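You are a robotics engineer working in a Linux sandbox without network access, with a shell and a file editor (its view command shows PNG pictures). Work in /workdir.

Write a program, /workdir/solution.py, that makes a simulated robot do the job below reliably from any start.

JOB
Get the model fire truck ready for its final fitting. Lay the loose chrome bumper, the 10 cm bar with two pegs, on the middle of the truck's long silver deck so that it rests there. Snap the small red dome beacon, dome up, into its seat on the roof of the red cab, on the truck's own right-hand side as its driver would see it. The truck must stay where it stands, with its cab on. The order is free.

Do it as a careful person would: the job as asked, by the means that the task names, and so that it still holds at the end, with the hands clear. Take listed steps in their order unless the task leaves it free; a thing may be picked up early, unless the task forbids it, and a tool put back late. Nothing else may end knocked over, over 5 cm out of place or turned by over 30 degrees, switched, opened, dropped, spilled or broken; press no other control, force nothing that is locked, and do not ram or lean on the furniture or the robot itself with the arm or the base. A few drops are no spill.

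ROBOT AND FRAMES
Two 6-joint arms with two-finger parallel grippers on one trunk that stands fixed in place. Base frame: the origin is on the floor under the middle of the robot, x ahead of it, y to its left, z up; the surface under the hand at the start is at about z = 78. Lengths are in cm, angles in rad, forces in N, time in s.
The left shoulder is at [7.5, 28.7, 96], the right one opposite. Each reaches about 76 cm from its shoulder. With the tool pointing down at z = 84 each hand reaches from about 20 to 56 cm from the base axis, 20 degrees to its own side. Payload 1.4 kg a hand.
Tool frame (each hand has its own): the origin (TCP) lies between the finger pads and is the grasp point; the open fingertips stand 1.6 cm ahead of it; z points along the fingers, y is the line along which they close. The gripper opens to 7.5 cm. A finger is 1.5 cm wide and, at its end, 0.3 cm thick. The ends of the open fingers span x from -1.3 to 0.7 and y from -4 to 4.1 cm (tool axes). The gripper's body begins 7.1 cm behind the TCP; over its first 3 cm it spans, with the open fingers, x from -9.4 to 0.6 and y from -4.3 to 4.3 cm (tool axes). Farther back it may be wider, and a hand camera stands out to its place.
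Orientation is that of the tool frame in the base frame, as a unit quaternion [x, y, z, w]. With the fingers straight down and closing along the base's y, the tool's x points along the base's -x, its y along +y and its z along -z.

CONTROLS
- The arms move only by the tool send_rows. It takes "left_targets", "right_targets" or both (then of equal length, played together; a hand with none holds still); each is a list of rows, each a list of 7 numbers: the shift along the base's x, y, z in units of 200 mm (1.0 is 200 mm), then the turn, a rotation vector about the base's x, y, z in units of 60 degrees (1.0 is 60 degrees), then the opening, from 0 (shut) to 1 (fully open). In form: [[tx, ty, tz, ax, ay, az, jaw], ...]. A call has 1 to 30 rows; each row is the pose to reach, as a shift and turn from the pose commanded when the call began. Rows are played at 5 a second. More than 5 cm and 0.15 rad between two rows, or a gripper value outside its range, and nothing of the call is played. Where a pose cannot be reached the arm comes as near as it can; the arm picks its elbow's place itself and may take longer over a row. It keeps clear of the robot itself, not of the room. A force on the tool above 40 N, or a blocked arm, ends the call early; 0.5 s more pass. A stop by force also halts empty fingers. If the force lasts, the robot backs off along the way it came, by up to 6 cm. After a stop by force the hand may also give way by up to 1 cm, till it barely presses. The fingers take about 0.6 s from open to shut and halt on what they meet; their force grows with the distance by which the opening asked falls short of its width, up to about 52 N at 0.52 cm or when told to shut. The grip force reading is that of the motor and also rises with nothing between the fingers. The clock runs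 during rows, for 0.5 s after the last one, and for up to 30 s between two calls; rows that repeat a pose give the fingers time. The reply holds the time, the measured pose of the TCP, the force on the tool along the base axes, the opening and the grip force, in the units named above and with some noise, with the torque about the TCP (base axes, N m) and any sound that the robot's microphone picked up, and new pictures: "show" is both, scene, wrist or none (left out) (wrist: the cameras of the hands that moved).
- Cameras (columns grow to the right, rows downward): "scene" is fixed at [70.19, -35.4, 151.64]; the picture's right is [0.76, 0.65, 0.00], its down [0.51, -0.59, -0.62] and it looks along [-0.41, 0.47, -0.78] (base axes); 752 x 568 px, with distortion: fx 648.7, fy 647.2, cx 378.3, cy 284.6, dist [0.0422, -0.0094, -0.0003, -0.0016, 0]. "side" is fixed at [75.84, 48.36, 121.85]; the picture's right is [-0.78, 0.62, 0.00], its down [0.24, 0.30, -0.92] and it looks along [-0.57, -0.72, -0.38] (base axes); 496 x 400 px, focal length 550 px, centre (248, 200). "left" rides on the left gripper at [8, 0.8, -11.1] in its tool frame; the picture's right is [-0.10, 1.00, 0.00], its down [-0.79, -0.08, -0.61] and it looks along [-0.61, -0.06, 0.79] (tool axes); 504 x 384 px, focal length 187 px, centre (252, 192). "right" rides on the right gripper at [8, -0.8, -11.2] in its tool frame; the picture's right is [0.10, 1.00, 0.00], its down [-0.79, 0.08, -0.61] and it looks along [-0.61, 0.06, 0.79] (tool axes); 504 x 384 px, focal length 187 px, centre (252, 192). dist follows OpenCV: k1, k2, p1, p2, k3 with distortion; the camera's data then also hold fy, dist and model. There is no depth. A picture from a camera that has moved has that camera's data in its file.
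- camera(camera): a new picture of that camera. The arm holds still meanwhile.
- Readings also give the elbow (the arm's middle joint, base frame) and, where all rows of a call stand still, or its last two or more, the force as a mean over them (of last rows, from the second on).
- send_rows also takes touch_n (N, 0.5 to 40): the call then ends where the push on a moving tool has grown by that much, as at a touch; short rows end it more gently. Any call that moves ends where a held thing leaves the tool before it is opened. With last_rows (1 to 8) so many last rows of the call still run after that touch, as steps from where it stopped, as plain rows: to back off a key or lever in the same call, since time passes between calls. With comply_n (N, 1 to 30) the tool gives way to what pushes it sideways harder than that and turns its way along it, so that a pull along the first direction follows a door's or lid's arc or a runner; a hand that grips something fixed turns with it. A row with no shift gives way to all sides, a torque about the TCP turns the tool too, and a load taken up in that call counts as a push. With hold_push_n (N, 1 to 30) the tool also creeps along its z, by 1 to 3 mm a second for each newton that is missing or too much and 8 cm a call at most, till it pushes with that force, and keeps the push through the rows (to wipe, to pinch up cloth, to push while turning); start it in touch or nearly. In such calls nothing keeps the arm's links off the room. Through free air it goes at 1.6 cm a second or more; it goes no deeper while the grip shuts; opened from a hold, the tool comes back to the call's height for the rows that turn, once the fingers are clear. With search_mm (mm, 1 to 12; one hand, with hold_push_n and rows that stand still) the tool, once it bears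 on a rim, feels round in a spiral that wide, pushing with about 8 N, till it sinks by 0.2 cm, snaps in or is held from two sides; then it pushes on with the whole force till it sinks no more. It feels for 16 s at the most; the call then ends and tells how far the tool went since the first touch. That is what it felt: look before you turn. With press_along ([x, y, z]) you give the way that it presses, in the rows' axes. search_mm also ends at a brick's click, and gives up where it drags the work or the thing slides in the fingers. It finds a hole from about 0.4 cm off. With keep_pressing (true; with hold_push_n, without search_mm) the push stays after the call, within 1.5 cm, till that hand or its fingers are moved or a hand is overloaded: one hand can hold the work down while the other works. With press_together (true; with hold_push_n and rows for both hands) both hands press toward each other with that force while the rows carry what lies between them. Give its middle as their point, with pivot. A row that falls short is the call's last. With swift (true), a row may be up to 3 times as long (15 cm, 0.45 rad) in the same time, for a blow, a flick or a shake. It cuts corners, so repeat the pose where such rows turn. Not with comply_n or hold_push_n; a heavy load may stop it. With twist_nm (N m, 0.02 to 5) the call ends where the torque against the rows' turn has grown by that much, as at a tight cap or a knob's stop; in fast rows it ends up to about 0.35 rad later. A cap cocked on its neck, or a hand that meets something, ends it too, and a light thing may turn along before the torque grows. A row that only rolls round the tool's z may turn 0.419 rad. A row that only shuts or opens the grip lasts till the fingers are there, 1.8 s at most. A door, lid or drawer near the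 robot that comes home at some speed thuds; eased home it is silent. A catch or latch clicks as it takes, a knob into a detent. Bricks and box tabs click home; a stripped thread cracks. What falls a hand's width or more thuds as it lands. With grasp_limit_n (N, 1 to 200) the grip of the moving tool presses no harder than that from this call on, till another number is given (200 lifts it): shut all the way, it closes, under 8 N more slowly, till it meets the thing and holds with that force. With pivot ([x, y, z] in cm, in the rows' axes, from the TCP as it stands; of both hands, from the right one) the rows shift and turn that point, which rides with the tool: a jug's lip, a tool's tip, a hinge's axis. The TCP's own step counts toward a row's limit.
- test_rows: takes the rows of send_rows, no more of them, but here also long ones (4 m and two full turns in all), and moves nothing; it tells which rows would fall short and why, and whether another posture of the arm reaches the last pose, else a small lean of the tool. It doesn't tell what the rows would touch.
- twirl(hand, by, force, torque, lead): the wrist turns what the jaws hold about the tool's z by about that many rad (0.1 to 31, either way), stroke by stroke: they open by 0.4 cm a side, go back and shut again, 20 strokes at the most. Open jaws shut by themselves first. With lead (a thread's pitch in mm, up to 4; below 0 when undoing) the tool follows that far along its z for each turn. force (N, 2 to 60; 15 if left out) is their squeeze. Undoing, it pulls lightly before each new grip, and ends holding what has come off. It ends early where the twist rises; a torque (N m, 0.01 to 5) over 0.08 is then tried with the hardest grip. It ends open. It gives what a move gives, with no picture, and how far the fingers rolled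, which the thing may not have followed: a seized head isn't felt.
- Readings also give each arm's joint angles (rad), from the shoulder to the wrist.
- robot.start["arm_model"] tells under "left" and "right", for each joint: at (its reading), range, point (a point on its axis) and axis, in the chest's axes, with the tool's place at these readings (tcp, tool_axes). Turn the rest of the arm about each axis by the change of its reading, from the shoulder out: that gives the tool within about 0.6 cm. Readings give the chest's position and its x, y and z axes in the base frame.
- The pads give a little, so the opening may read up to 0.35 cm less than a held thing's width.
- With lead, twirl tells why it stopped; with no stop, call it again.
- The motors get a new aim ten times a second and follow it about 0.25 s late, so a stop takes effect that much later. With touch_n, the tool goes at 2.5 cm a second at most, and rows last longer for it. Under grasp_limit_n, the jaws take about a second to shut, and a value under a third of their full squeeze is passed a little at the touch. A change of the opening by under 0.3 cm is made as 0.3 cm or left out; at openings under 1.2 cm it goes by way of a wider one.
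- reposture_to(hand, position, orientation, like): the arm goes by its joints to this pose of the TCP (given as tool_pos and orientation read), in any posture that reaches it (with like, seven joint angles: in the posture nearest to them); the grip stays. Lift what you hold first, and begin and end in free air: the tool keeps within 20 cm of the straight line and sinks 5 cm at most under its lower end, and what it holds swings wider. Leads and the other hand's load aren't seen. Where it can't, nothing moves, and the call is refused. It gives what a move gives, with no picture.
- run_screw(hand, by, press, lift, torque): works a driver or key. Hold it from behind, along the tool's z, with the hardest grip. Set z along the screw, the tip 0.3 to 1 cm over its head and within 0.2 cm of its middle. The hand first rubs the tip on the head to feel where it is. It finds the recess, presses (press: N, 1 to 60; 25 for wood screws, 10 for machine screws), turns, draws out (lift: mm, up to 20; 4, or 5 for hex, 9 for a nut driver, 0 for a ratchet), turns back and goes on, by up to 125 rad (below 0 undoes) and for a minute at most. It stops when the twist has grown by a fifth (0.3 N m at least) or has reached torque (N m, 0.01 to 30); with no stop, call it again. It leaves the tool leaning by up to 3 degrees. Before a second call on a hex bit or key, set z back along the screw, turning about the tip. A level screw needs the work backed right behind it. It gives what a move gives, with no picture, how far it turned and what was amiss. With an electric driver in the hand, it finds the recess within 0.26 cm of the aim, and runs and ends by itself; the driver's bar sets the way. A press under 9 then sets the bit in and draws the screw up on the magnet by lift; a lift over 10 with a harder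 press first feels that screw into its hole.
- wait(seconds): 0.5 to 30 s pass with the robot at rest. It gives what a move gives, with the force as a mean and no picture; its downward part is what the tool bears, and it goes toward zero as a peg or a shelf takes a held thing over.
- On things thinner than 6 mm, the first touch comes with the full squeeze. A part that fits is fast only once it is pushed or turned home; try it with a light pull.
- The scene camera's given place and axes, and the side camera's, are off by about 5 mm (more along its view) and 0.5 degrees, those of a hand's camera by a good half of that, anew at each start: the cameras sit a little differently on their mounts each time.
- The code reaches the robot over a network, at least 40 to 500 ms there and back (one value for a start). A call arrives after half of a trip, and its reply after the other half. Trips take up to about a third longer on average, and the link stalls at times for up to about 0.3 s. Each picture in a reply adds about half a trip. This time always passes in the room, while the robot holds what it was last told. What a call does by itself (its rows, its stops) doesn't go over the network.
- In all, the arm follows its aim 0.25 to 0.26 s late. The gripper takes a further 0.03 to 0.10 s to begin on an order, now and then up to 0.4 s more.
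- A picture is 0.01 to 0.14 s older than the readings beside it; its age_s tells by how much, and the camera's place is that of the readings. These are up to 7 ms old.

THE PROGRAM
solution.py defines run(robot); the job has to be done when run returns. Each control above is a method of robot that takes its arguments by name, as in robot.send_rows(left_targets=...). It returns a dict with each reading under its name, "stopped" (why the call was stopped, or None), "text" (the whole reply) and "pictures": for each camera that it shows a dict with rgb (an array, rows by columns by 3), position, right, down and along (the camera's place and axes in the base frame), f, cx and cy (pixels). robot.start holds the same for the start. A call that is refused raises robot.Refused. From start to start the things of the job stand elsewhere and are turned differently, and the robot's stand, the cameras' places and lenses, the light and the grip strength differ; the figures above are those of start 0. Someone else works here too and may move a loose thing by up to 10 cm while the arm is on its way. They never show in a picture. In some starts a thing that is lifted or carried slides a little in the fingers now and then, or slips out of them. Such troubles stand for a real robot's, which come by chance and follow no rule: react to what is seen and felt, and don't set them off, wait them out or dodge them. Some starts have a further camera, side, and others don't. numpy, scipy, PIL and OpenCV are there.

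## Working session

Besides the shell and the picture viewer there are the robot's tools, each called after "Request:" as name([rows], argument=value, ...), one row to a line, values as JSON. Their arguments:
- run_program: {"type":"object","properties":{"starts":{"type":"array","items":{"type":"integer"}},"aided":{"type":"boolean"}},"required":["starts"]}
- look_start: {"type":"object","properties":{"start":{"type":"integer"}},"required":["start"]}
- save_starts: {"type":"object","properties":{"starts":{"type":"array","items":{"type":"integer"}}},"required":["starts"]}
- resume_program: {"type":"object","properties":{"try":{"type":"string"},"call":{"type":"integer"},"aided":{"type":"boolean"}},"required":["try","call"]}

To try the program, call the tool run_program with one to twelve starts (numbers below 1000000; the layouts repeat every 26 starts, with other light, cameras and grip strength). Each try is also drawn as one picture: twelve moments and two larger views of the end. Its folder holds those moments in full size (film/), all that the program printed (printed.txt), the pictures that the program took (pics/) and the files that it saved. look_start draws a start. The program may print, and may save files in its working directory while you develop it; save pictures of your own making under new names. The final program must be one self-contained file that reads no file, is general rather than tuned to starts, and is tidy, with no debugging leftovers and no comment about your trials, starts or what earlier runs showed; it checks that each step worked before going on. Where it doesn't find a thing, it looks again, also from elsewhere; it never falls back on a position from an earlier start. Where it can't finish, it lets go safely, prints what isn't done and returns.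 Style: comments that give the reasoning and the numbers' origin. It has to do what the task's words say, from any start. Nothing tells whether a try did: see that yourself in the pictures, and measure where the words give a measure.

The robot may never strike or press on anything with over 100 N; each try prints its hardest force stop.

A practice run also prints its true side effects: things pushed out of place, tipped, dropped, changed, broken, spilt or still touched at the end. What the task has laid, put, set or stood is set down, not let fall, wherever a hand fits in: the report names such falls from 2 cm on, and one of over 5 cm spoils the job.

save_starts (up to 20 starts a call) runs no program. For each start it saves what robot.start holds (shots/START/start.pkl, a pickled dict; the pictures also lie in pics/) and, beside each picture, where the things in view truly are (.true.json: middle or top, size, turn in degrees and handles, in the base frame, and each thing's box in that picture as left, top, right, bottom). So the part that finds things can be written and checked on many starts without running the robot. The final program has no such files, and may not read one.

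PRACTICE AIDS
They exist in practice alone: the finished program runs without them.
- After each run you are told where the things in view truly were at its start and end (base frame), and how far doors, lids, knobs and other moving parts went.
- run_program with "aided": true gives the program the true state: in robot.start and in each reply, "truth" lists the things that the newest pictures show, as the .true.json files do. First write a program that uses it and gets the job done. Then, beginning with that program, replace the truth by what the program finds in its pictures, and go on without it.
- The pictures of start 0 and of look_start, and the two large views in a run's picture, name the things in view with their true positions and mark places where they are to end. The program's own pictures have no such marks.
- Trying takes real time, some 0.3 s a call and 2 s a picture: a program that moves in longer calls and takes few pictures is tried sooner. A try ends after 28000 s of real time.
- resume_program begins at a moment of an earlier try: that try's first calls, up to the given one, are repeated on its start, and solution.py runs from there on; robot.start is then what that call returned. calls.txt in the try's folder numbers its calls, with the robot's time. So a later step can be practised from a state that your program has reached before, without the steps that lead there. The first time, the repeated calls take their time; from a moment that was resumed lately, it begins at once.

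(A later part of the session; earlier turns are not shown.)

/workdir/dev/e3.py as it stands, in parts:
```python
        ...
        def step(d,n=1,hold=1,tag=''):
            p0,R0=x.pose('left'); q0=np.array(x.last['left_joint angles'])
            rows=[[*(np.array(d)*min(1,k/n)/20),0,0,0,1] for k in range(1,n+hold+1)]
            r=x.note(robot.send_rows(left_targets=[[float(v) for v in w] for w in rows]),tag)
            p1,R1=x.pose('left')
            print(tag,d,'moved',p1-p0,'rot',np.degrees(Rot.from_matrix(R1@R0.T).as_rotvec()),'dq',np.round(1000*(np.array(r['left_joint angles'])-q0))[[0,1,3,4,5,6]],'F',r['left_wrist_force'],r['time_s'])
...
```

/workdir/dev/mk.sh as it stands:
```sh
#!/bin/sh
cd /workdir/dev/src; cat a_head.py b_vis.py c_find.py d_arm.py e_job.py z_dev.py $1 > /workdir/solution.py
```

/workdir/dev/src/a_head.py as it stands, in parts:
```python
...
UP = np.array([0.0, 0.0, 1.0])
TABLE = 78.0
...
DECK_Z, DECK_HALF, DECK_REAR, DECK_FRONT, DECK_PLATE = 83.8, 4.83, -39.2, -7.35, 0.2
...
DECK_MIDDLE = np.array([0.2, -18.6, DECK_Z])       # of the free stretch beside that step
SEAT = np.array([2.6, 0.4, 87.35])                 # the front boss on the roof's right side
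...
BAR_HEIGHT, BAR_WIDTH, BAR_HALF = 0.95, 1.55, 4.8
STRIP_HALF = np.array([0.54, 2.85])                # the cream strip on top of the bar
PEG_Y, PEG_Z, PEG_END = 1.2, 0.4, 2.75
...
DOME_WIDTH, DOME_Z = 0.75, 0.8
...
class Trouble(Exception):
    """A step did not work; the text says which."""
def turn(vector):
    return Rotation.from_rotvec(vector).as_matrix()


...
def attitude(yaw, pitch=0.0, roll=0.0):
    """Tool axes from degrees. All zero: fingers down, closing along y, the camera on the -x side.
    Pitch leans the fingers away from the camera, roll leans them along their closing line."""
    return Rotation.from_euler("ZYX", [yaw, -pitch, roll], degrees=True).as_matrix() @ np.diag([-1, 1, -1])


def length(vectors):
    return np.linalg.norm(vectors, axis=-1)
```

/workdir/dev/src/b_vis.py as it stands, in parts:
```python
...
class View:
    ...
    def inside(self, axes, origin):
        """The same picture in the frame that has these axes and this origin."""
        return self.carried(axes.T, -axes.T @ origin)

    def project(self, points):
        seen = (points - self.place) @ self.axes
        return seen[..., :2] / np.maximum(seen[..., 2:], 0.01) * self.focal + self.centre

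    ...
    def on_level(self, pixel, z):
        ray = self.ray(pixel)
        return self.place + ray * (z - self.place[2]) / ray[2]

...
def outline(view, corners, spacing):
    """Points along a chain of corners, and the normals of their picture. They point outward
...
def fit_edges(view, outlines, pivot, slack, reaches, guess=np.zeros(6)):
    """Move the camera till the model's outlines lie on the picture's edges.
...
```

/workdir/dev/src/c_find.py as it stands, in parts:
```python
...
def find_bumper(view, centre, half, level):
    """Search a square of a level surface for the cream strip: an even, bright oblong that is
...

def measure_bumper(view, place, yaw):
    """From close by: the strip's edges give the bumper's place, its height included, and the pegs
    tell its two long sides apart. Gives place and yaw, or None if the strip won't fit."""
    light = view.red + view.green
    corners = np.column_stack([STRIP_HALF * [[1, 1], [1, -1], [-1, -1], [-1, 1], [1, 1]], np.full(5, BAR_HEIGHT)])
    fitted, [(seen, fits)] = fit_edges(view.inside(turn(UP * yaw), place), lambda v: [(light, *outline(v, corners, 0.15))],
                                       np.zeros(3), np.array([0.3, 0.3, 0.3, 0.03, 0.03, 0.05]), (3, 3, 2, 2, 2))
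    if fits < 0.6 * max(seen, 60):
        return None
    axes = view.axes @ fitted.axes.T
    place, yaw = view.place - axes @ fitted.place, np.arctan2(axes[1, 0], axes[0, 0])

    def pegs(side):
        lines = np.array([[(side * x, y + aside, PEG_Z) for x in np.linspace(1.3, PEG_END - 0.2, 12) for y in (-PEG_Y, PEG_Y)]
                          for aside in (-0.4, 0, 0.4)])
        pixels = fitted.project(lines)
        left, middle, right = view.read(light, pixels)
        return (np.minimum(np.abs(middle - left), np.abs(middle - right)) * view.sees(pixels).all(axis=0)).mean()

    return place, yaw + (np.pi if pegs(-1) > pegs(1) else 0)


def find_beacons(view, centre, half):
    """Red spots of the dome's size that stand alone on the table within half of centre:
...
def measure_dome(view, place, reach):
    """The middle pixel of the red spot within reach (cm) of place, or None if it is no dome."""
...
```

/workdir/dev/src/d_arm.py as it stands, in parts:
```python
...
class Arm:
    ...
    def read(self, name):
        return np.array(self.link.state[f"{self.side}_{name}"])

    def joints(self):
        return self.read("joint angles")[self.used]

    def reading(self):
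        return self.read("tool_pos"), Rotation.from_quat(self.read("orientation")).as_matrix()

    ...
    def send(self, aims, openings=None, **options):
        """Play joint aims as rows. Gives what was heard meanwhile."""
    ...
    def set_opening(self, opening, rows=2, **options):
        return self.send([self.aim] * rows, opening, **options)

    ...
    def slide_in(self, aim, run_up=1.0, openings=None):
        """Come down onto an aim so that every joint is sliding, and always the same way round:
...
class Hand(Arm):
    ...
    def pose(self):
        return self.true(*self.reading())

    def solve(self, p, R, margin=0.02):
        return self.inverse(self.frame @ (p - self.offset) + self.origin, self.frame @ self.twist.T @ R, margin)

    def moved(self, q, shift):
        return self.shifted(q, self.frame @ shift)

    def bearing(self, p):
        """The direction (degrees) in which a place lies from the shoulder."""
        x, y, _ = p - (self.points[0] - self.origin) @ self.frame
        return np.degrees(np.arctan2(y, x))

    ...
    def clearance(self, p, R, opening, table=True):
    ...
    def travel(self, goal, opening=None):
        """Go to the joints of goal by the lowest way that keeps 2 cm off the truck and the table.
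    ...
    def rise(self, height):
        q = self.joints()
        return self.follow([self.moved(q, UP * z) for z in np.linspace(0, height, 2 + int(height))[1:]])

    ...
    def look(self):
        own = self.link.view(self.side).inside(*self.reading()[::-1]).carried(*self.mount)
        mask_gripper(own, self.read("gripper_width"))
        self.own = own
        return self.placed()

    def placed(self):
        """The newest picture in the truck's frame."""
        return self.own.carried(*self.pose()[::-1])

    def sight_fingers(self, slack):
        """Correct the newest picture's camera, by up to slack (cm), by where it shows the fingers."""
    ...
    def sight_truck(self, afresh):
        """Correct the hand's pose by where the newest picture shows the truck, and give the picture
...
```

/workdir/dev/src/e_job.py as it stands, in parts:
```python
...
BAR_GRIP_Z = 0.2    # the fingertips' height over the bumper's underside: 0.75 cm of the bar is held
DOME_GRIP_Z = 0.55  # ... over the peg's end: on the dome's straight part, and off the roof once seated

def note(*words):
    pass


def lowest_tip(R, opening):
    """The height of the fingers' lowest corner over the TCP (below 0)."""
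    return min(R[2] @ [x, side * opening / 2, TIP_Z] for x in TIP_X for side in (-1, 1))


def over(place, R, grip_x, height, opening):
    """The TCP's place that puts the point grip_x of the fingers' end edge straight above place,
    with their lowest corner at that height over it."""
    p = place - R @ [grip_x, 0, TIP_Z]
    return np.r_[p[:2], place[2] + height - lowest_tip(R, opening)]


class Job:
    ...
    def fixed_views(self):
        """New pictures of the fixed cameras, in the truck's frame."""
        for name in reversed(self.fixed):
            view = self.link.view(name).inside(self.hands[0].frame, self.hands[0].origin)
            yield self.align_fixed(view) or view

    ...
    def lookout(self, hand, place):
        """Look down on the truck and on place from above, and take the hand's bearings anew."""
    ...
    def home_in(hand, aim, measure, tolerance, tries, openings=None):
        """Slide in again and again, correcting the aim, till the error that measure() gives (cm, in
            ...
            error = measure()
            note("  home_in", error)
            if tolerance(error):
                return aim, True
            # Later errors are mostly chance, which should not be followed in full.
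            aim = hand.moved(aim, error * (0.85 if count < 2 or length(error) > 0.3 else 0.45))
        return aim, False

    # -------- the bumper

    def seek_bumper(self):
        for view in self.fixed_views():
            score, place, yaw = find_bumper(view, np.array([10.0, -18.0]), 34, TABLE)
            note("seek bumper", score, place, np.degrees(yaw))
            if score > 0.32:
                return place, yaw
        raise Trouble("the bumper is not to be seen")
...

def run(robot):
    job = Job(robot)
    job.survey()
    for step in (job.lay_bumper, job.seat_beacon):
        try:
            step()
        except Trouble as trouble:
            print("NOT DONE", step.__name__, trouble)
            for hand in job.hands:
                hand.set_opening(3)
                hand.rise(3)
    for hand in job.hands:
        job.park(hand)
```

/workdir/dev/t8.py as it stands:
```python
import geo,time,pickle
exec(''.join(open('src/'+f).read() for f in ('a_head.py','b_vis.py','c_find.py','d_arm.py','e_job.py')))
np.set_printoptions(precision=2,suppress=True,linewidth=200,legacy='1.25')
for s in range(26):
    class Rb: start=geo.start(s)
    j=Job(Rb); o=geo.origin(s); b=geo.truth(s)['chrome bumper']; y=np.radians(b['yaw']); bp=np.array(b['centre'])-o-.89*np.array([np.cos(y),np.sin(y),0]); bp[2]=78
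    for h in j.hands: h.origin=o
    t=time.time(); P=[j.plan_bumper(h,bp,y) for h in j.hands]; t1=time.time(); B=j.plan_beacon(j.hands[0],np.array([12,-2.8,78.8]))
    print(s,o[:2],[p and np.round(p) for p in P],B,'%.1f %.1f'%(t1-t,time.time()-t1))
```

View /workdir/dev/m.png

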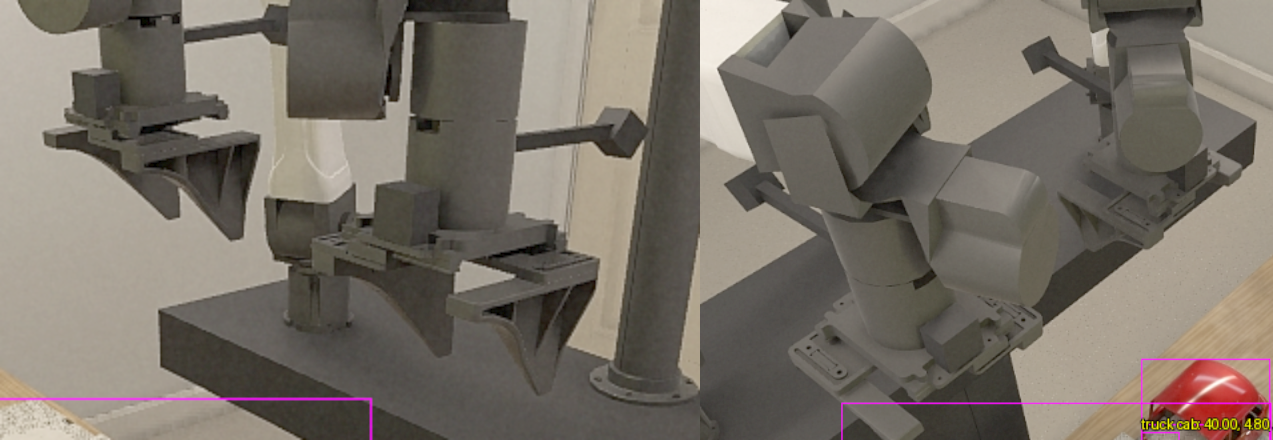

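```bash
cd /workdir/dev; python3 - <<'E'
s=open('src/c_find.py').read()
a=s.index('def measure_bumper'); b=s.index('    def pegs(side)')
s=s[:a]+'''def measure_bumper(view, place, yaw):
    """From close by: the strip's edges give the bumper's place at the level of place, and the pegs
    tell its two long sides apart. Gives place and yaw, or None if the strip won't fit."""
    light = view.red + view.green
    cream = light - 1.2 * view.blue  # low on chrome, even where it gleams
    corners = np.column_stack([STRIP_HALF * [[1, 1], [1, -1], [-1, -1], [-1, 1], [1, 1]], np.full(5, BAR_HEIGHT)])
    fitted, [(seen, fits)] = fit_edges(view.inside(turn(UP * yaw), place), lambda v: [(cream, *outline(v, corners, 0.15))],
                                       np.zeros(3), np.array([0.3, 0.3, 0.2, 0.03, 0.03, 0.05]), (5, 4, 3, 2, 2))
    if fits < 0.55 * max(seen, 60):
        return None
    axes = view.axes @ fitted.axes.T
    yaw = np.arctan2(axes[1, 0], axes[0, 0])
    place = view.on_level(fitted.project(BAR_HEIGHT * UP), place[2] + BAR_HEIGHT) - BAR_HEIGHT * UP

'''+s[b:]
open('src/c_find.py','w').write(s)
s=open('src/e_job.py').read()
a=s.index('    # -------- the bumper')
s=s[:a]+'''    # -------- taking a part

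    @staticmethod
    def choose(hand, place, grip_x, choices):
        """Of the (cost, yaw, pitch, roll) choices for taking a part at place, the best that is in
        reach, with extra cost for coming near the truck or stretching the elbow; or None."""
        best = None
        for cost, *angles in sorted(choices):
            if best is not None and cost >= best[0]:
                break
            R = attitude(*angles)
            p = over(place, R, grip_x(angles[1]), 0, STRADDLE)
            gap = min(hand.clearance(p + z * UP, R, STRADDLE, table=False) for z in (0, 2, HOVER))
            q = hand.solve(p, R, 0.06) if gap > 0.3 else None
            if q is not None:
                cost += 25 * max(0, 1.7 - gap) + 40 * max(0, 0.6 - q[2])
                best = min(best or (np.inf,), (cost, *angles))
        return best

    def feel_table(self, hand, aim):
        """From aim, with the fingers astride a part, go down till they meet the table. The camera
        gives its height only to some millimetres, and a grip needs it to one.
        Gives the aim at which the fingers just touch."""
        def height():
            p, R = hand.pose()
            return p[2] + lowest_tip(R, hand.opening) - TABLE

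        start = height()
        for below in (0.6, 1.0, 1.4):
            hand.slide_in(hand.moved(aim, -(start + below) * UP))
            level = height()
            note("touch", hand, below, level)
            if level + below > 0.4:  # held up by more than friction could; that is about 3 N
                hand.offset = hand.offset - level * UP
                return hand.moved(aim, (level - start) * UP)
        raise Trouble("the fingers don't meet the table")

    # -------- the bumper

    def seek_bumper(self):
        for view in self.fixed_views():
            score, place, yaw = find_bumper(view, np.array([10.0, -18.0]), 34, TABLE)
            note("seek bumper", score, place, np.degrees(yaw))
            if score > 0.32:
                return place, yaw
        raise Trouble("the bumper is not to be seen")

    def sight_bumper(self, view, near, reach, level=TABLE):
        score, place, yaw = find_bumper(view, near, reach, level)
        found = measure_bumper(view, place, yaw) if score > 0.2 else None
        note("sight bumper", score, found)
        return found

    def plan_bumper(self, hand, place, yaw):
        """The most upright way to take the bar across its middle that also lets the hand lay it
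        along the deck. Rolling lifts one pad off the low bar, so it costs the most."""
        pitches = [pitch for pitch in range(-20, 41, 5) if self.plan_deck(hand, pitch) is not None]
        return self.choose(hand, place, lambda pitch: BAR_GRIP_X, [
            (abs(pitch) + 3 * abs(roll), np.degrees(yaw) + quarter, pitch, roll)
            for pitch in pitches for roll in range(-25, 26, 5) for quarter in (-90, 90)])

    @staticmethod
    def plan_deck(hand, pitch):
        for yaw in sorted((-90, 90), key=lambda yaw: abs(yaw - hand.bearing(DECK_MIDDLE))):
            if hand.solve(DECK_MIDDLE + 3 * UP, attitude(yaw, pitch), 0.05) is not None:
                return attitude(yaw, pitch)
        return None

    def take_bumper(self):
        """Gives the hand that holds it, the hand's pitch, and the bumper's axes and origin in the tool's frame."""
        place, yaw = self.seek_bumper()
        plans = [(plan[0] + (hand.side == "left"), hand) for hand in self.hands if (plan := self.plan_bumper(hand, place, yaw))]
        if not plans:
            raise Trouble("the bumper is out of reach")
        hand = min(plans, key=lambda plan: plan[0])[1]
        view = self.lookout(hand, place)
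        score, *found = find_bumper(view, place, 12, TABLE)
        note("lookout bumper", score, found)
        if score > 0.32:
            place, yaw = measure_bumper(view, *found) or found
        for _ in range(4):  # till it is found where it was expected
            plan = self.plan_bumper(hand, place, yaw)
            note("plan", hand.side, plan)
            if plan is None:
                raise Trouble("the bumper is out of reach")
            R = attitude(*plan[1:])
            hand.travel(hand.moved(hand.solve(over(place, R, BAR_GRIP_X, 0, STRADDLE), R), HOVER * UP), STRADDLE)
            found = self.sight_bumper(hand.look(), place, 12)
            if found is None:
                raise Trouble("the bumper is not where it was")
            (was, was_yaw), (place, yaw) = (place, yaw), found
            if length(place - was) < 1.5 and abs(np.sin(yaw - was_yaw)) < 0.07:
                break

        def error(height):
            nonlocal place
            found = measure_bumper(hand.look(), place, yaw)
            note("  track bumper", found)
            place = found[0] if found else place
            p, now = hand.pose()
            return over(place - 0.15 * turn(UP * yaw)[:, 0], now, BAR_GRIP_X, height, STRADDLE) - p

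        aim = hand.moved(hand.joints(), error(1.7))
        aim, there = self.home_in(hand, aim, lambda: error(1.7), lambda e: length(e[:2]) < 0.2 and abs(e[2]) < 0.4, 6)
        height = BAR_GRIP_Z - 0.015 * abs(plan[3])
        aim = hand.moved(self.feel_table(hand, aim), height * UP)
        aim, there = self.home_in(hand, aim, lambda: error(height), lambda e: length(e[:2]) < 0.25 and abs(e[2]) < 0.15, 6)
        p, R = hand.pose()
        pegs = np.sign(turn(UP * yaw)[:, 0] @ R[:, 1])
        held = R.T @ (place - p) * [1, 0, 1]
        hand.set_opening(0, 3)
        note("closed", hand.read("gripper_width"), held, pegs)
        hand.rise(3)
        hand.look()
        note("lifted bumper", hand.read("gripper_width"))
        if not 1.1 < hand.read("gripper_width") < 2.0:
            hand.set_opening(STRADDLE)
            raise Trouble("the bumper is not in the fingers")
        hand.load = np.array([[*(held + R.T @ turn(UP * yaw) @ [0, y, 1]), 1] for y in (-4, 0, 4)])
        return hand, plan[2], held, pegs

    def lay_bumper(self):
        hand, pitch, held, pegs = self.take_bumper()
        R = self.plan_deck(hand, pitch)
        # The whole of it, pegs included, is to lie in the middle, a little away from the step.
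        place = DECK_MIDDLE + [0.3, 0, 0] - pegs * R[:, 1] * (PEG_END - BAR_WIDTH / 2) / 2
        goal = place - R @ held
        aim = hand.solve(goal + 1.0 * UP, R, 0)
        hand.travel(hand.moved(aim, 1.5 * UP))
        note("carried", hand.read("gripper_width"))

        def error(height):
            hand.look()
            note("sight bumper", hand.sight_truck(afresh=False) is not None, hand)
            return goal + height * UP - hand.pose()[0]

        aim, _ = self.home_in(hand, aim, lambda: error(1.0), lambda e: length(e) < 0.3, 4)
        hand.slide_in(hand.moved(aim, -1.3 * UP))
        note("down bumper", error(0), hand.read("gripper_width"))
        hand.send([hand.aim] * 4, np.linspace(1.4, 2.4, 4))
        hand.load = np.zeros((0, 4))
        hand.rise(4)
        view = hand.look()
        note("final", self.sight_bumper(view, DECK_MIDDLE, 6, DECK_Z))

    # -------- the beacon

    def seek_beacon(self):
        for view in self.fixed_views():
            found = find_beacons(view, np.array([10.0, -10.0, 0]), 32)
            note("seek beacon", found[:2])
            if found and found[0][0] > 0.13:
                return found[0][1]
        raise Trouble("the beacon is not to be seen")

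    @staticmethod
    def dome_grip_x(pitch):
        """A leaning pad reaches lowest at one corner, so the dome is taken nearer to that."""
        return np.clip(0.2 + pitch / 100, -0.2, 0.5)

    @staticmethod
    def plan_seat(hand, pitch):
        """Best is the view from the front left, with the roof and the deck beside the fingers."""
        for yaw in sorted(range(-120, 121, 10), key=lambda yaw: abs(yaw + 40)):
            R = attitude(yaw, pitch)
            p = over(SEAT, R, 0.2, 0, 1)
            if hand.solve(p, R, 0.1) is not None and hand.solve(p + 2 * UP, R) is not None:
                return R
        return None

    def plan_beacon(self, hand, dome):
        """The most upright way to take the beacon that also reaches the seat. The pads must stand
        plumb, since the dome lines up with them, and the less the hand turns afterwards the better."""
        pitches = [pitch for pitch in range(-15, 51, 5) if self.plan_seat(hand, pitch) is not None]
        return self.choose(hand, dome - DOME_Z * UP, self.dome_grip_x, [
            (abs(pitch - 4) + abs(yaw + 40) / 10, yaw, pitch, 0) for pitch in pitches for yaw in range(-180, 180, 5)])

    def take_beacon(self):
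        dome = self.seek_beacon()
        hand = next((hand for hand in self.hands if self.plan_beacon(hand, dome)), None)
        if hand is None:
            raise Trouble("the beacon is out of reach")
        found = find_beacons(self.lookout(hand, dome), dome, 12)
        if found and found[0][0] > 0.13:
            dome = found[0][1]
        for _ in range(4):  # till it is found where it was expected
            plan = self.plan_beacon(hand, dome)
            note("plan", hand.side, plan, dome)
            if plan is None:
                raise Trouble("the beacon is out of reach")
            R, grip_x = attitude(*plan[1:]), self.dome_grip_x(plan[2])
            hand.travel(hand.moved(hand.solve(over(dome - DOME_Z * UP, R, grip_x, 0, STRADDLE), R), HOVER * UP), STRADDLE)
            found = find_beacons(hand.look(), dome, 12)
            note("hover", found[:2])
            if not found or found[0][0] < 0.2:
                raise Trouble("the beacon is not where it was")
            was, dome = dome, found[0][1]
            if length(dome - was) < 1.5:
                break

        def error(height):
            nonlocal dome
            hand.look()
            hand.sight_fingers(0.05)
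            view = hand.placed()
            pixel = measure_dome(view, dome, 1.0)
            if pixel is None:
                raise Trouble("the beacon is not where it was")
            dome = view.on_level(pixel, TABLE + DOME_Z)
            p, now = hand.pose()
            return over(dome - DOME_Z * UP, now, grip_x, height, DOME_WIDTH) - p

        aim = hand.moved(hand.joints(), error(2.0))
        aim, _ = self.home_in(hand, aim, lambda: error(2.0), lambda e: length(e[:2]) < 0.25 and abs(e[2]) < 0.4, 6)
        aim = hand.moved(self.feel_table(hand, aim), DOME_GRIP_Z * UP)
        aim, _ = self.home_in(hand, aim, lambda: error(DOME_GRIP_Z), lambda e: length(e) < 0.25, 6)
        aim, there = self.home_in(hand, aim, lambda: error(DOME_GRIP_Z), lambda e: (
            abs(e @ R[:, 1]) < 0.04 and abs(e[2]) < 0.08 and length(e[:2]) < 0.15), 25, (2.6, 1.6))
        if not there:
            raise Trouble("the fingers won't centre on the beacon")
        p, now = hand.pose()
        held = now.T @ (dome - p) * [1, 0, 1]
        note("before close", hand, held)
        hand.set_opening(0)
        hand.look()
        note("closed", hand, hand.read("gripper_width"))
        hand.rise(3)
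        hand.look()
        note("lifted", hand, hand.read("gripper_width"))
        pixel = measure_dome(hand.own, held, 0.6)
        if pixel is None or not 0.4 < hand.read("gripper_width") < 1.1:
            hand.set_opening(3)
            raise Trouble("the beacon is not in the fingers")
        up, ray = R[2], hand.own.ray(pixel)
        held = hand.own.place + ray * ((held - hand.own.place) @ up) / (ray @ up)
        note("held", held)
        return hand, plan[2], held - DOME_Z * up

    def seat_beacon(self):
        hand, pitch, foot = self.take_beacon()
        R = self.plan_seat(hand, pitch)
        aim = hand.solve(SEAT + 0.5 * UP - R @ foot, R, 0)
        hand.travel(hand.moved(aim, 2 * UP))
        hand.look()
        note("over seat", hand.sight_truck(afresh=False) is not None, hand, hand.read("gripper_width"))
        aim = hand.solve(SEAT + 0.5 * UP - R @ foot, R, 0)

        def error(height):
            hand.look()
            if hand.sight_truck(afresh=False) is None:
                raise Trouble("the roof can't be made out")
            p, now = hand.pose()
            note("  seat", hand)
            return SEAT + height * UP - (p + now @ foot)

        aim, _ = self.home_in(hand, aim, lambda: error(0.5), lambda e: length(e[:2]) < 0.12 and abs(e[2]) < 0.3, 8)
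        free = hand.reading()[0][2]  # the height that this aim gives in free air
        drop = 1.1
        tried = np.zeros(3)
        for count in range(30):
            heard = hand.slide_in(hand.moved(aim, -drop * UP), 1.5)
            push = hand.reading()[0][2] - (free - drop)
            miss = error(0)
            note("peck", count, miss, push, heard, hand.read("gripper_width"))
            if "snap" in heard:
                break
            drop += 0.7 * (0.7 - push)
            radius, angle = 0.13 * np.sqrt(count), 2.4 * count
            next_try = radius * np.array([np.cos(angle), np.sin(angle), 0])
            aim = hand.moved(aim, next_try - tried + 0.5 * (miss + tried) * [1, 1, 0])
            tried = next_try
        else:
            raise Trouble("the beacon doesn't snap in")
        hand.send([hand.aim] * 4, np.linspace(0.5, 2.0, 4))
        hand.rise(4)
        hand.look()
        note("released", hand)


'''+s[s.index('def run(robot)'):]
s=s.replace('''DOME_GRIP_Z = 0.55''','''BAR_GRIP_X = 0.05   # the middle of the fingers' end edge
STRADDLE = 2.8      # the opening with which the fingers come down beside a part
HOVER = 4.5         # the height from which a hand has its last wide look, 2 cm over the bumper's lamps
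DOME_GRIP_Z = 0.55''')
open('src/e_job.py','w').write(s)
E
./mk.sh; python3 t8.py | cut -c1-150 | sed 's/array//g'
```

```text
0 [40.   4.8] [None, ([ 5., 15.,  5.,  0.])] (12.5, -55, 15, 0) 0.1 0.2
1 [45.   9.8] [None, ([24., 99., 20.,  0.])] (18.320184968464087, -55, 20, 0) 0.1 0.2
2 [40.   9.8] [([ 81., 237.,  20.,  20.]), ([10., 57., 10.,  0.])] (7.0, -100, 5, 0) 0.1 0.1
3 [40.   9.8] [None, ([ 15., -33.,  10.,   0.])] (7.0, -100, 5, 0) 0.1 0.1
4 [45.   9.8] [None, ([  6., -66.,   0.,   0.])] (18.631136986465858, -55, 20, 0) 0.1 0.2
5 [40.  14.8] [([ 71., -14.,  25.,  -5.]), ([  5., -14.,   5.,   0.])] (1.5, -45, 5, 0) 0.1 0.0
6 [45.   9.8] [None, ([ 5., 87.,  5.,  0.])] (18.58327050932159, -55, 20, 0) 0.1 0.3
7 [45.  14.8] [None, ([69., -3., 20., 15.])] (15.09734071799993, -55, 15, 0) 0.1 0.2
8 [45.   9.8] [([ 70., -98.,  35.,  10.]), ([28., 82., 25.,  0.])] (18.38467722231912, -55, 20, 0) 0.1 0.2
9 [40.  14.8] [([ 83.,  49.,   5., -25.]), ([ 5., 49.,  5.,  0.])] (1.5, -45, 5, 0) 0.1 0.0
10 [45.   9.8] [None, ([20., 56., 20.,  0.])] (18.47330160053993, -55, 20, 0) 0.1 0.3
11 [40.  14.8] [([ 146., -120.,   40.,   25.]), ([ 0., 60.,  0.,  0.])] (1.5, -45, 5, 0) 0.2 0.0
12 [45.   9.8] [None, ([ 61., 100.,  15.,   5.])] (18.356033337473413, -55, 20, 0) 0.1 0.2
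13 [40.   9.8] [([ 51., 251.,  35.,   5.]), ([ 7., 71.,  5.,  0.])] (7.0, -100, 5, 0) 0.1 0.1
14 [45.   9.8] [None, ([  5., -65.,   5.,   0.])] (18.35612881154157, -55, 20, 0) 0.1 0.3
15 [40.   4.8] [([101., 238.,  25.,  25.]), ([ 5., 58.,  5.,  0.])] (12.5, -55, 15, 0) 0.1 0.1
16 [45.   9.8] [None, ([ 15., -59.,  10.,   0.])] (18.208374368804044, -55, 20, 0) 0.1 0.2
17 [50.  14.8] [None, ([ 65.,  83.,  30., -10.])] (27.5, -55, 30, 0) 0.1 0.4
18 [40.   9.8] [None, ([ 0., 62.,  0.,  0.])] (7.0, -100, 5, 0) 0.1 0.1
19 [40.   4.8] [None, ([  0., -83.,   0.,   0.])] (12.5, -55, 15, 0) 0.1 0.1
20 [45.  14.8] [None, ([10., 34., 10.,  0.])] (14.95248540911379, -55, 15, 0) 0.1 0.2
21 [45.  14.8] [None, ([20., 95.,  5., -5.])] (14.671779693665354, -55, 15, 0) 0.2 0.2
22 [45.   9.8] [None, ([12., 27., 10.,  0.])] (18.332627796656066, -55, 20, 0) 0.1 0.2
23 [45.  14.8] [None, ([  5., -70.,   5.,   0.])] (14.999701656517681, -55, 15, 0) 0.1 0.2
24 [40.  14.8] [([ 96., -95.,  40.,  15.]), ([ 0., 85.,  0.,  0.])] (1.5, -45, 5, 0) 0.2 0.0
25 [40.   4.8] [None, ([  0., -20.,   0.,   0.])] (12.5, -55, 15, 0) 0.1 0.1
```

Request:
run_program(starts=[0,1,7,17], aided=true)

```text
start 0: the program ran to its end; ended at 212 s after 134 calls; force stops 0; side effects: none; picture: runs/034_start0/film.png
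truly, at the start (base frame, cm): chrome bumper middle [51.4, -10.1, 79.4], turned 105.0 degrees; truck deck top [40.2, -13.8, 83.8], turned -90.0 degrees; truck cab middle [40.0, 4.8, 83.8], turned -90.0 degrees; front left wheel middle [35.8, 2.5, 80.1], turned to -0.0 degrees (shut 0.0, open 360.0); boom rest middle [40.0, -2.7, 85.1], turned -90.0 degrees; model fire truck middle [39.9, -12.9, 82.1], turned -90.0 degrees; rear left wheel middle [36.5, -25.4, 80.1], turned to -0.0 degrees (shut 0.0, open 360.0); front right wheel middle [44.2, 2.5, 80.1], turned to -0.0 degrees (shut 0.0, open 360.0); rear right wheel middle [43.4, -25.4, 80.1], turned to -0.0 degrees (shut 0.0, open 360.0); roof beacon middle [52.0, 2.0, 78.6], turned -90.0 degrees
truly, at the end (base frame, cm): chrome bumper middle [40.4, -14.7, 85.0], turned -180.0 degrees; truck deck top [40.2, -14.9, 83.8], turned -90.0 degrees; truck cab middle [40.1, 3.5, 83.8], turned -90.0 degrees; rear left wheel middle [36.5, -26.5, 80.1], turned to 7.7 degrees (shut 0.0, open 360.0); rear right wheel middle [43.4, -26.5, 80.1], turned to 27.7 degrees (shut 0.0, open 360.0); model fire truck middle [39.9, -14.0, 82.1], turned -90.0 degrees; boom rest middle [40.0, -3.7, 85.1], turned -90.0 degrees; clothes peg leg middle [57.1, 54.0, 79.0], turned to -0.0 degrees (shut 0.0, open 14.0); clothes peg middle [57.0, 53.5, 78.4], turned -95.0 degrees; front left wheel middle [35.8, 1.4, 80.1], turned to 28.0 degrees (shut 0.0, open 360.0)
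truly, parts that move: front left wheel turns from 0 (shut) to 360 (open) degrees: -0 at the start, -0 to 28.7 on the way, 28 at the end; rear left wheel turns from 0 (shut) to 360 (open) degrees: -0 at the start, -0 to 7.7 on the way, 7.7 at the end; front right wheel turns from 0 (shut) to 360 (open) degrees: -0 at the start, -0 to 28.6 on the way, 27.9 at the end; rear right wheel turns from 0 (shut) to 360 (open) degrees: -0 at the start, -0 to 27.7 on the way, 27.7 at the end; clothes peg leg turns from 0 (shut) to 14 (open) degrees: -0 at the start, -0 to -0 on the way, -0 at the end
NOT DONE seat_beacon the beacon doesn't snap in
   #130 heard: thud

start 1: the program ran to its end; ended at 187 s after 105 calls; force stops 0; side effects: none; picture: runs/034_start1/film.png
truly, at the start (base frame, cm): chrome bumper middle [56.3, -9.4, 79.2], turned 9.0 degrees; truck deck top [45.2, -8.8, 83.8], turned -90.0 degrees; truck cab middle [45.0, 9.8, 83.8], turned -90.0 degrees; front left wheel middle [40.8, 7.5, 80.1], turned to -0.0 degrees (shut 0.0, open 360.0); rear left wheel middle [41.5, -20.4, 80.1], turned to -0.0 degrees (shut 0.0, open 360.0); boom rest middle [45.0, 2.3, 85.1], turned -90.0 degrees; model fire truck middle [44.9, -7.9, 82.1], turned -90.0 degrees; front right wheel middle [49.2, 7.5, 80.1], turned to -0.0 degrees (shut 0.0, open 360.0); rear right wheel middle [48.4, -20.4, 80.1], turned to -0.0 degrees (shut 0.0, open 360.0); roof beacon middle [57.0, 7.0, 78.6], turned -90.0 degrees
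truly, at the end (base frame, cm): chrome bumper middle [57.8, -8.3, 79.2], turned 4.0 degrees; truck deck top [45.2, -8.8, 83.8], turned -90.0 degrees; truck cab middle [45.0, 9.8, 83.8], turned -90.0 degrees; rear left wheel middle [41.5, -20.4, 80.1], turned to -0.0 degrees (shut 0.0, open 360.0); rear right wheel middle [48.4, -20.4, 80.1], turned to -0.0 degrees (shut 0.0, open 360.0); boom rest middle [45.0, 2.3, 85.1], turned -90.0 degrees
truly, parts that move: front left wheel turns from 0 (shut) to 360 (open) degrees: -0 at the start, -0 to -0 on the way, -0 at the end; rear left wheel turns from 0 (shut) to 360 (open) degrees: -0 at the start, -0 to -0 on the way, -0 at the end; front right wheel turns from 0 (shut) to 360 (open) degrees: -0 at the start, -0 to -0 on the way, -0 at the end; rear right wheel turns from 0 (shut) to 360 (open) degrees: -0 at the start, -0 to -0 on the way, -0 at the end; boom turns from 0 (shut) to 45 (open) degrees: 0 at the start, 0 to 0 on the way, 0 at the end
NOT DONE lay_bumper the bumper is not in the fingers
NOT DONE seat_beacon the beacon is not in the fingers

start 7: the program ran to its end; ended at 78 s after 56 calls; force stops 0; side effects: none; picture: runs/034_start7/film.png
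truly, at the start (base frame, cm): chrome bumper middle [56.9, 0.3, 79.4], turned -93.0 degrees; truck deck top [45.2, -3.8, 83.8], turned -90.0 degrees; truck cab middle [45.0, 14.8, 83.8], turned -90.0 degrees; front left wheel middle [40.8, 12.5, 80.1], turned to -0.0 degrees (shut 0.0, open 360.0); boom rest middle [45.0, 7.4, 85.1], turned -90.0 degrees; front right wheel middle [49.2, 12.5, 80.1], turned to -0.0 degrees (shut 0.0, open 360.0); model fire truck middle [44.9, -2.9, 82.1], turned -90.0 degrees; rear left wheel middle [41.5, -15.4, 80.1], turned to -0.0 degrees (shut 0.0, open 360.0); roof beacon middle [57.0, 12.0, 78.6], turned -90.0 degrees; rear right wheel middle [48.4, -15.4, 80.1], turned to -0.0 degrees (shut 0.0, open 360.0); wax tin middle [65.5, -43.0, 78.7], turned -90.0 degrees
truly, at the end (base frame, cm): chrome bumper middle [56.9, 0.3, 79.4], turned -93.0 degrees; truck deck top [45.2, -4.0, 83.8], turned -90.0 degrees; truck cab middle [45.2, 14.5, 83.8], turned -91.0 degrees; roof beacon middle [47.8, 14.8, 87.7], turned -79.0 degrees; rear left wheel middle [41.5, -15.6, 80.1], turned to 4.0 degrees (shut 0.0, open 360.0); boom rest middle [45.0, 7.1, 85.1], turned -90.0 degrees; rear right wheel middle [48.4, -15.6, 80.1], turned to 5.6 degrees (shut 0.0, open 360.0); front right wheel middle [49.2, 12.3, 80.1], turned to 5.6 degrees (shut 0.0, open 360.0)
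truly, parts that move: front left wheel turns from 0 (shut) to 360 (open) degrees: -0 at the start, -0 to -0 on the way, -0 at the end; front right wheel turns from 0 (shut) to 360 (open) degrees: -0 at the start, -0 to 6.1 on the way, 5.6 at the end; rear left wheel turns from 0 (shut) to 360 (open) degrees: -0 at the start, -0 to 4.6 on the way, 4 at the end; rear right wheel turns from 0 (shut) to 360 (open) degrees: -0 at the start, -0 to 5.6 on the way, 5.6 at the end
NOT DONE lay_bumper the bumper is out of reach
   #51 heard: snap

start 17: the program ran to its end; ended at 123 s after 69 calls; force stops 0; side effects: bumper is still touched; picture: runs/034_start17/film.png
truly, at the start (base frame, cm): chrome bumper middle [62.8, -12.3, 79.2], turned 173.0 degrees; truck deck top [50.2, -3.8, 83.8], turned -90.0 degrees; truck cab middle [50.0, 14.8, 83.8], turned -90.0 degrees; front left wheel middle [45.8, 12.5, 80.1], turned to -0.0 degrees (shut 0.0, open 360.0); boom rest middle [50.0, 7.3, 85.1], turned -90.0 degrees; model fire truck middle [49.9, -2.9, 82.1], turned -90.0 degrees; front right wheel middle [54.2, 12.5, 80.1], turned to -0.0 degrees (shut 0.0, open 360.0); roof beacon middle [62.0, 12.0, 78.6], turned -90.0 degrees; rear left wheel middle [46.5, -15.4, 80.1], turned to -0.0 degrees (shut 0.0, open 360.0); rear right wheel middle [53.4, -15.4, 80.1], turned to -0.0 degrees (shut 0.0, open 360.0)
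truly, at the end (base frame, cm): chrome bumper middle [24.2, -37.7, 103.3], turned 39.0 degrees; truck deck top [50.2, -3.8, 83.8], turned -90.0 degrees; truck cab middle [50.0, 14.8, 83.8], turned -90.0 degrees; rear left wheel middle [46.5, -15.4, 80.1], turned to -0.0 degrees (shut 0.0, open 360.0); boom rest middle [50.0, 7.3, 85.1], turned -90.0 degrees; rear right wheel middle [53.4, -15.4, 80.1], turned to -0.0 degrees (shut 0.0, open 360.0)
truly, parts that move: front left wheel turns from 0 (shut) to 360 (open) degrees: -0 at the start, -0 to -0 on the way, -0 at the end; front right wheel turns from 0 (shut) to 360 (open) degrees: -0 at the start, -0 to -0 on the way, -0 at the end; rear left wheel turns from 0 (shut) to 360 (open) degrees: -0 at the start, -0 to -0 on the way, -0 at the end; rear right wheel turns from 0 (shut) to 360 (open) degrees: -0 at the start, -0 to -0 on the way, -0 at the end
NOT DONE lay_bumper the bumper is not in the fingers
NOT DONE seat_beacon the beacon is not in the fingers
```

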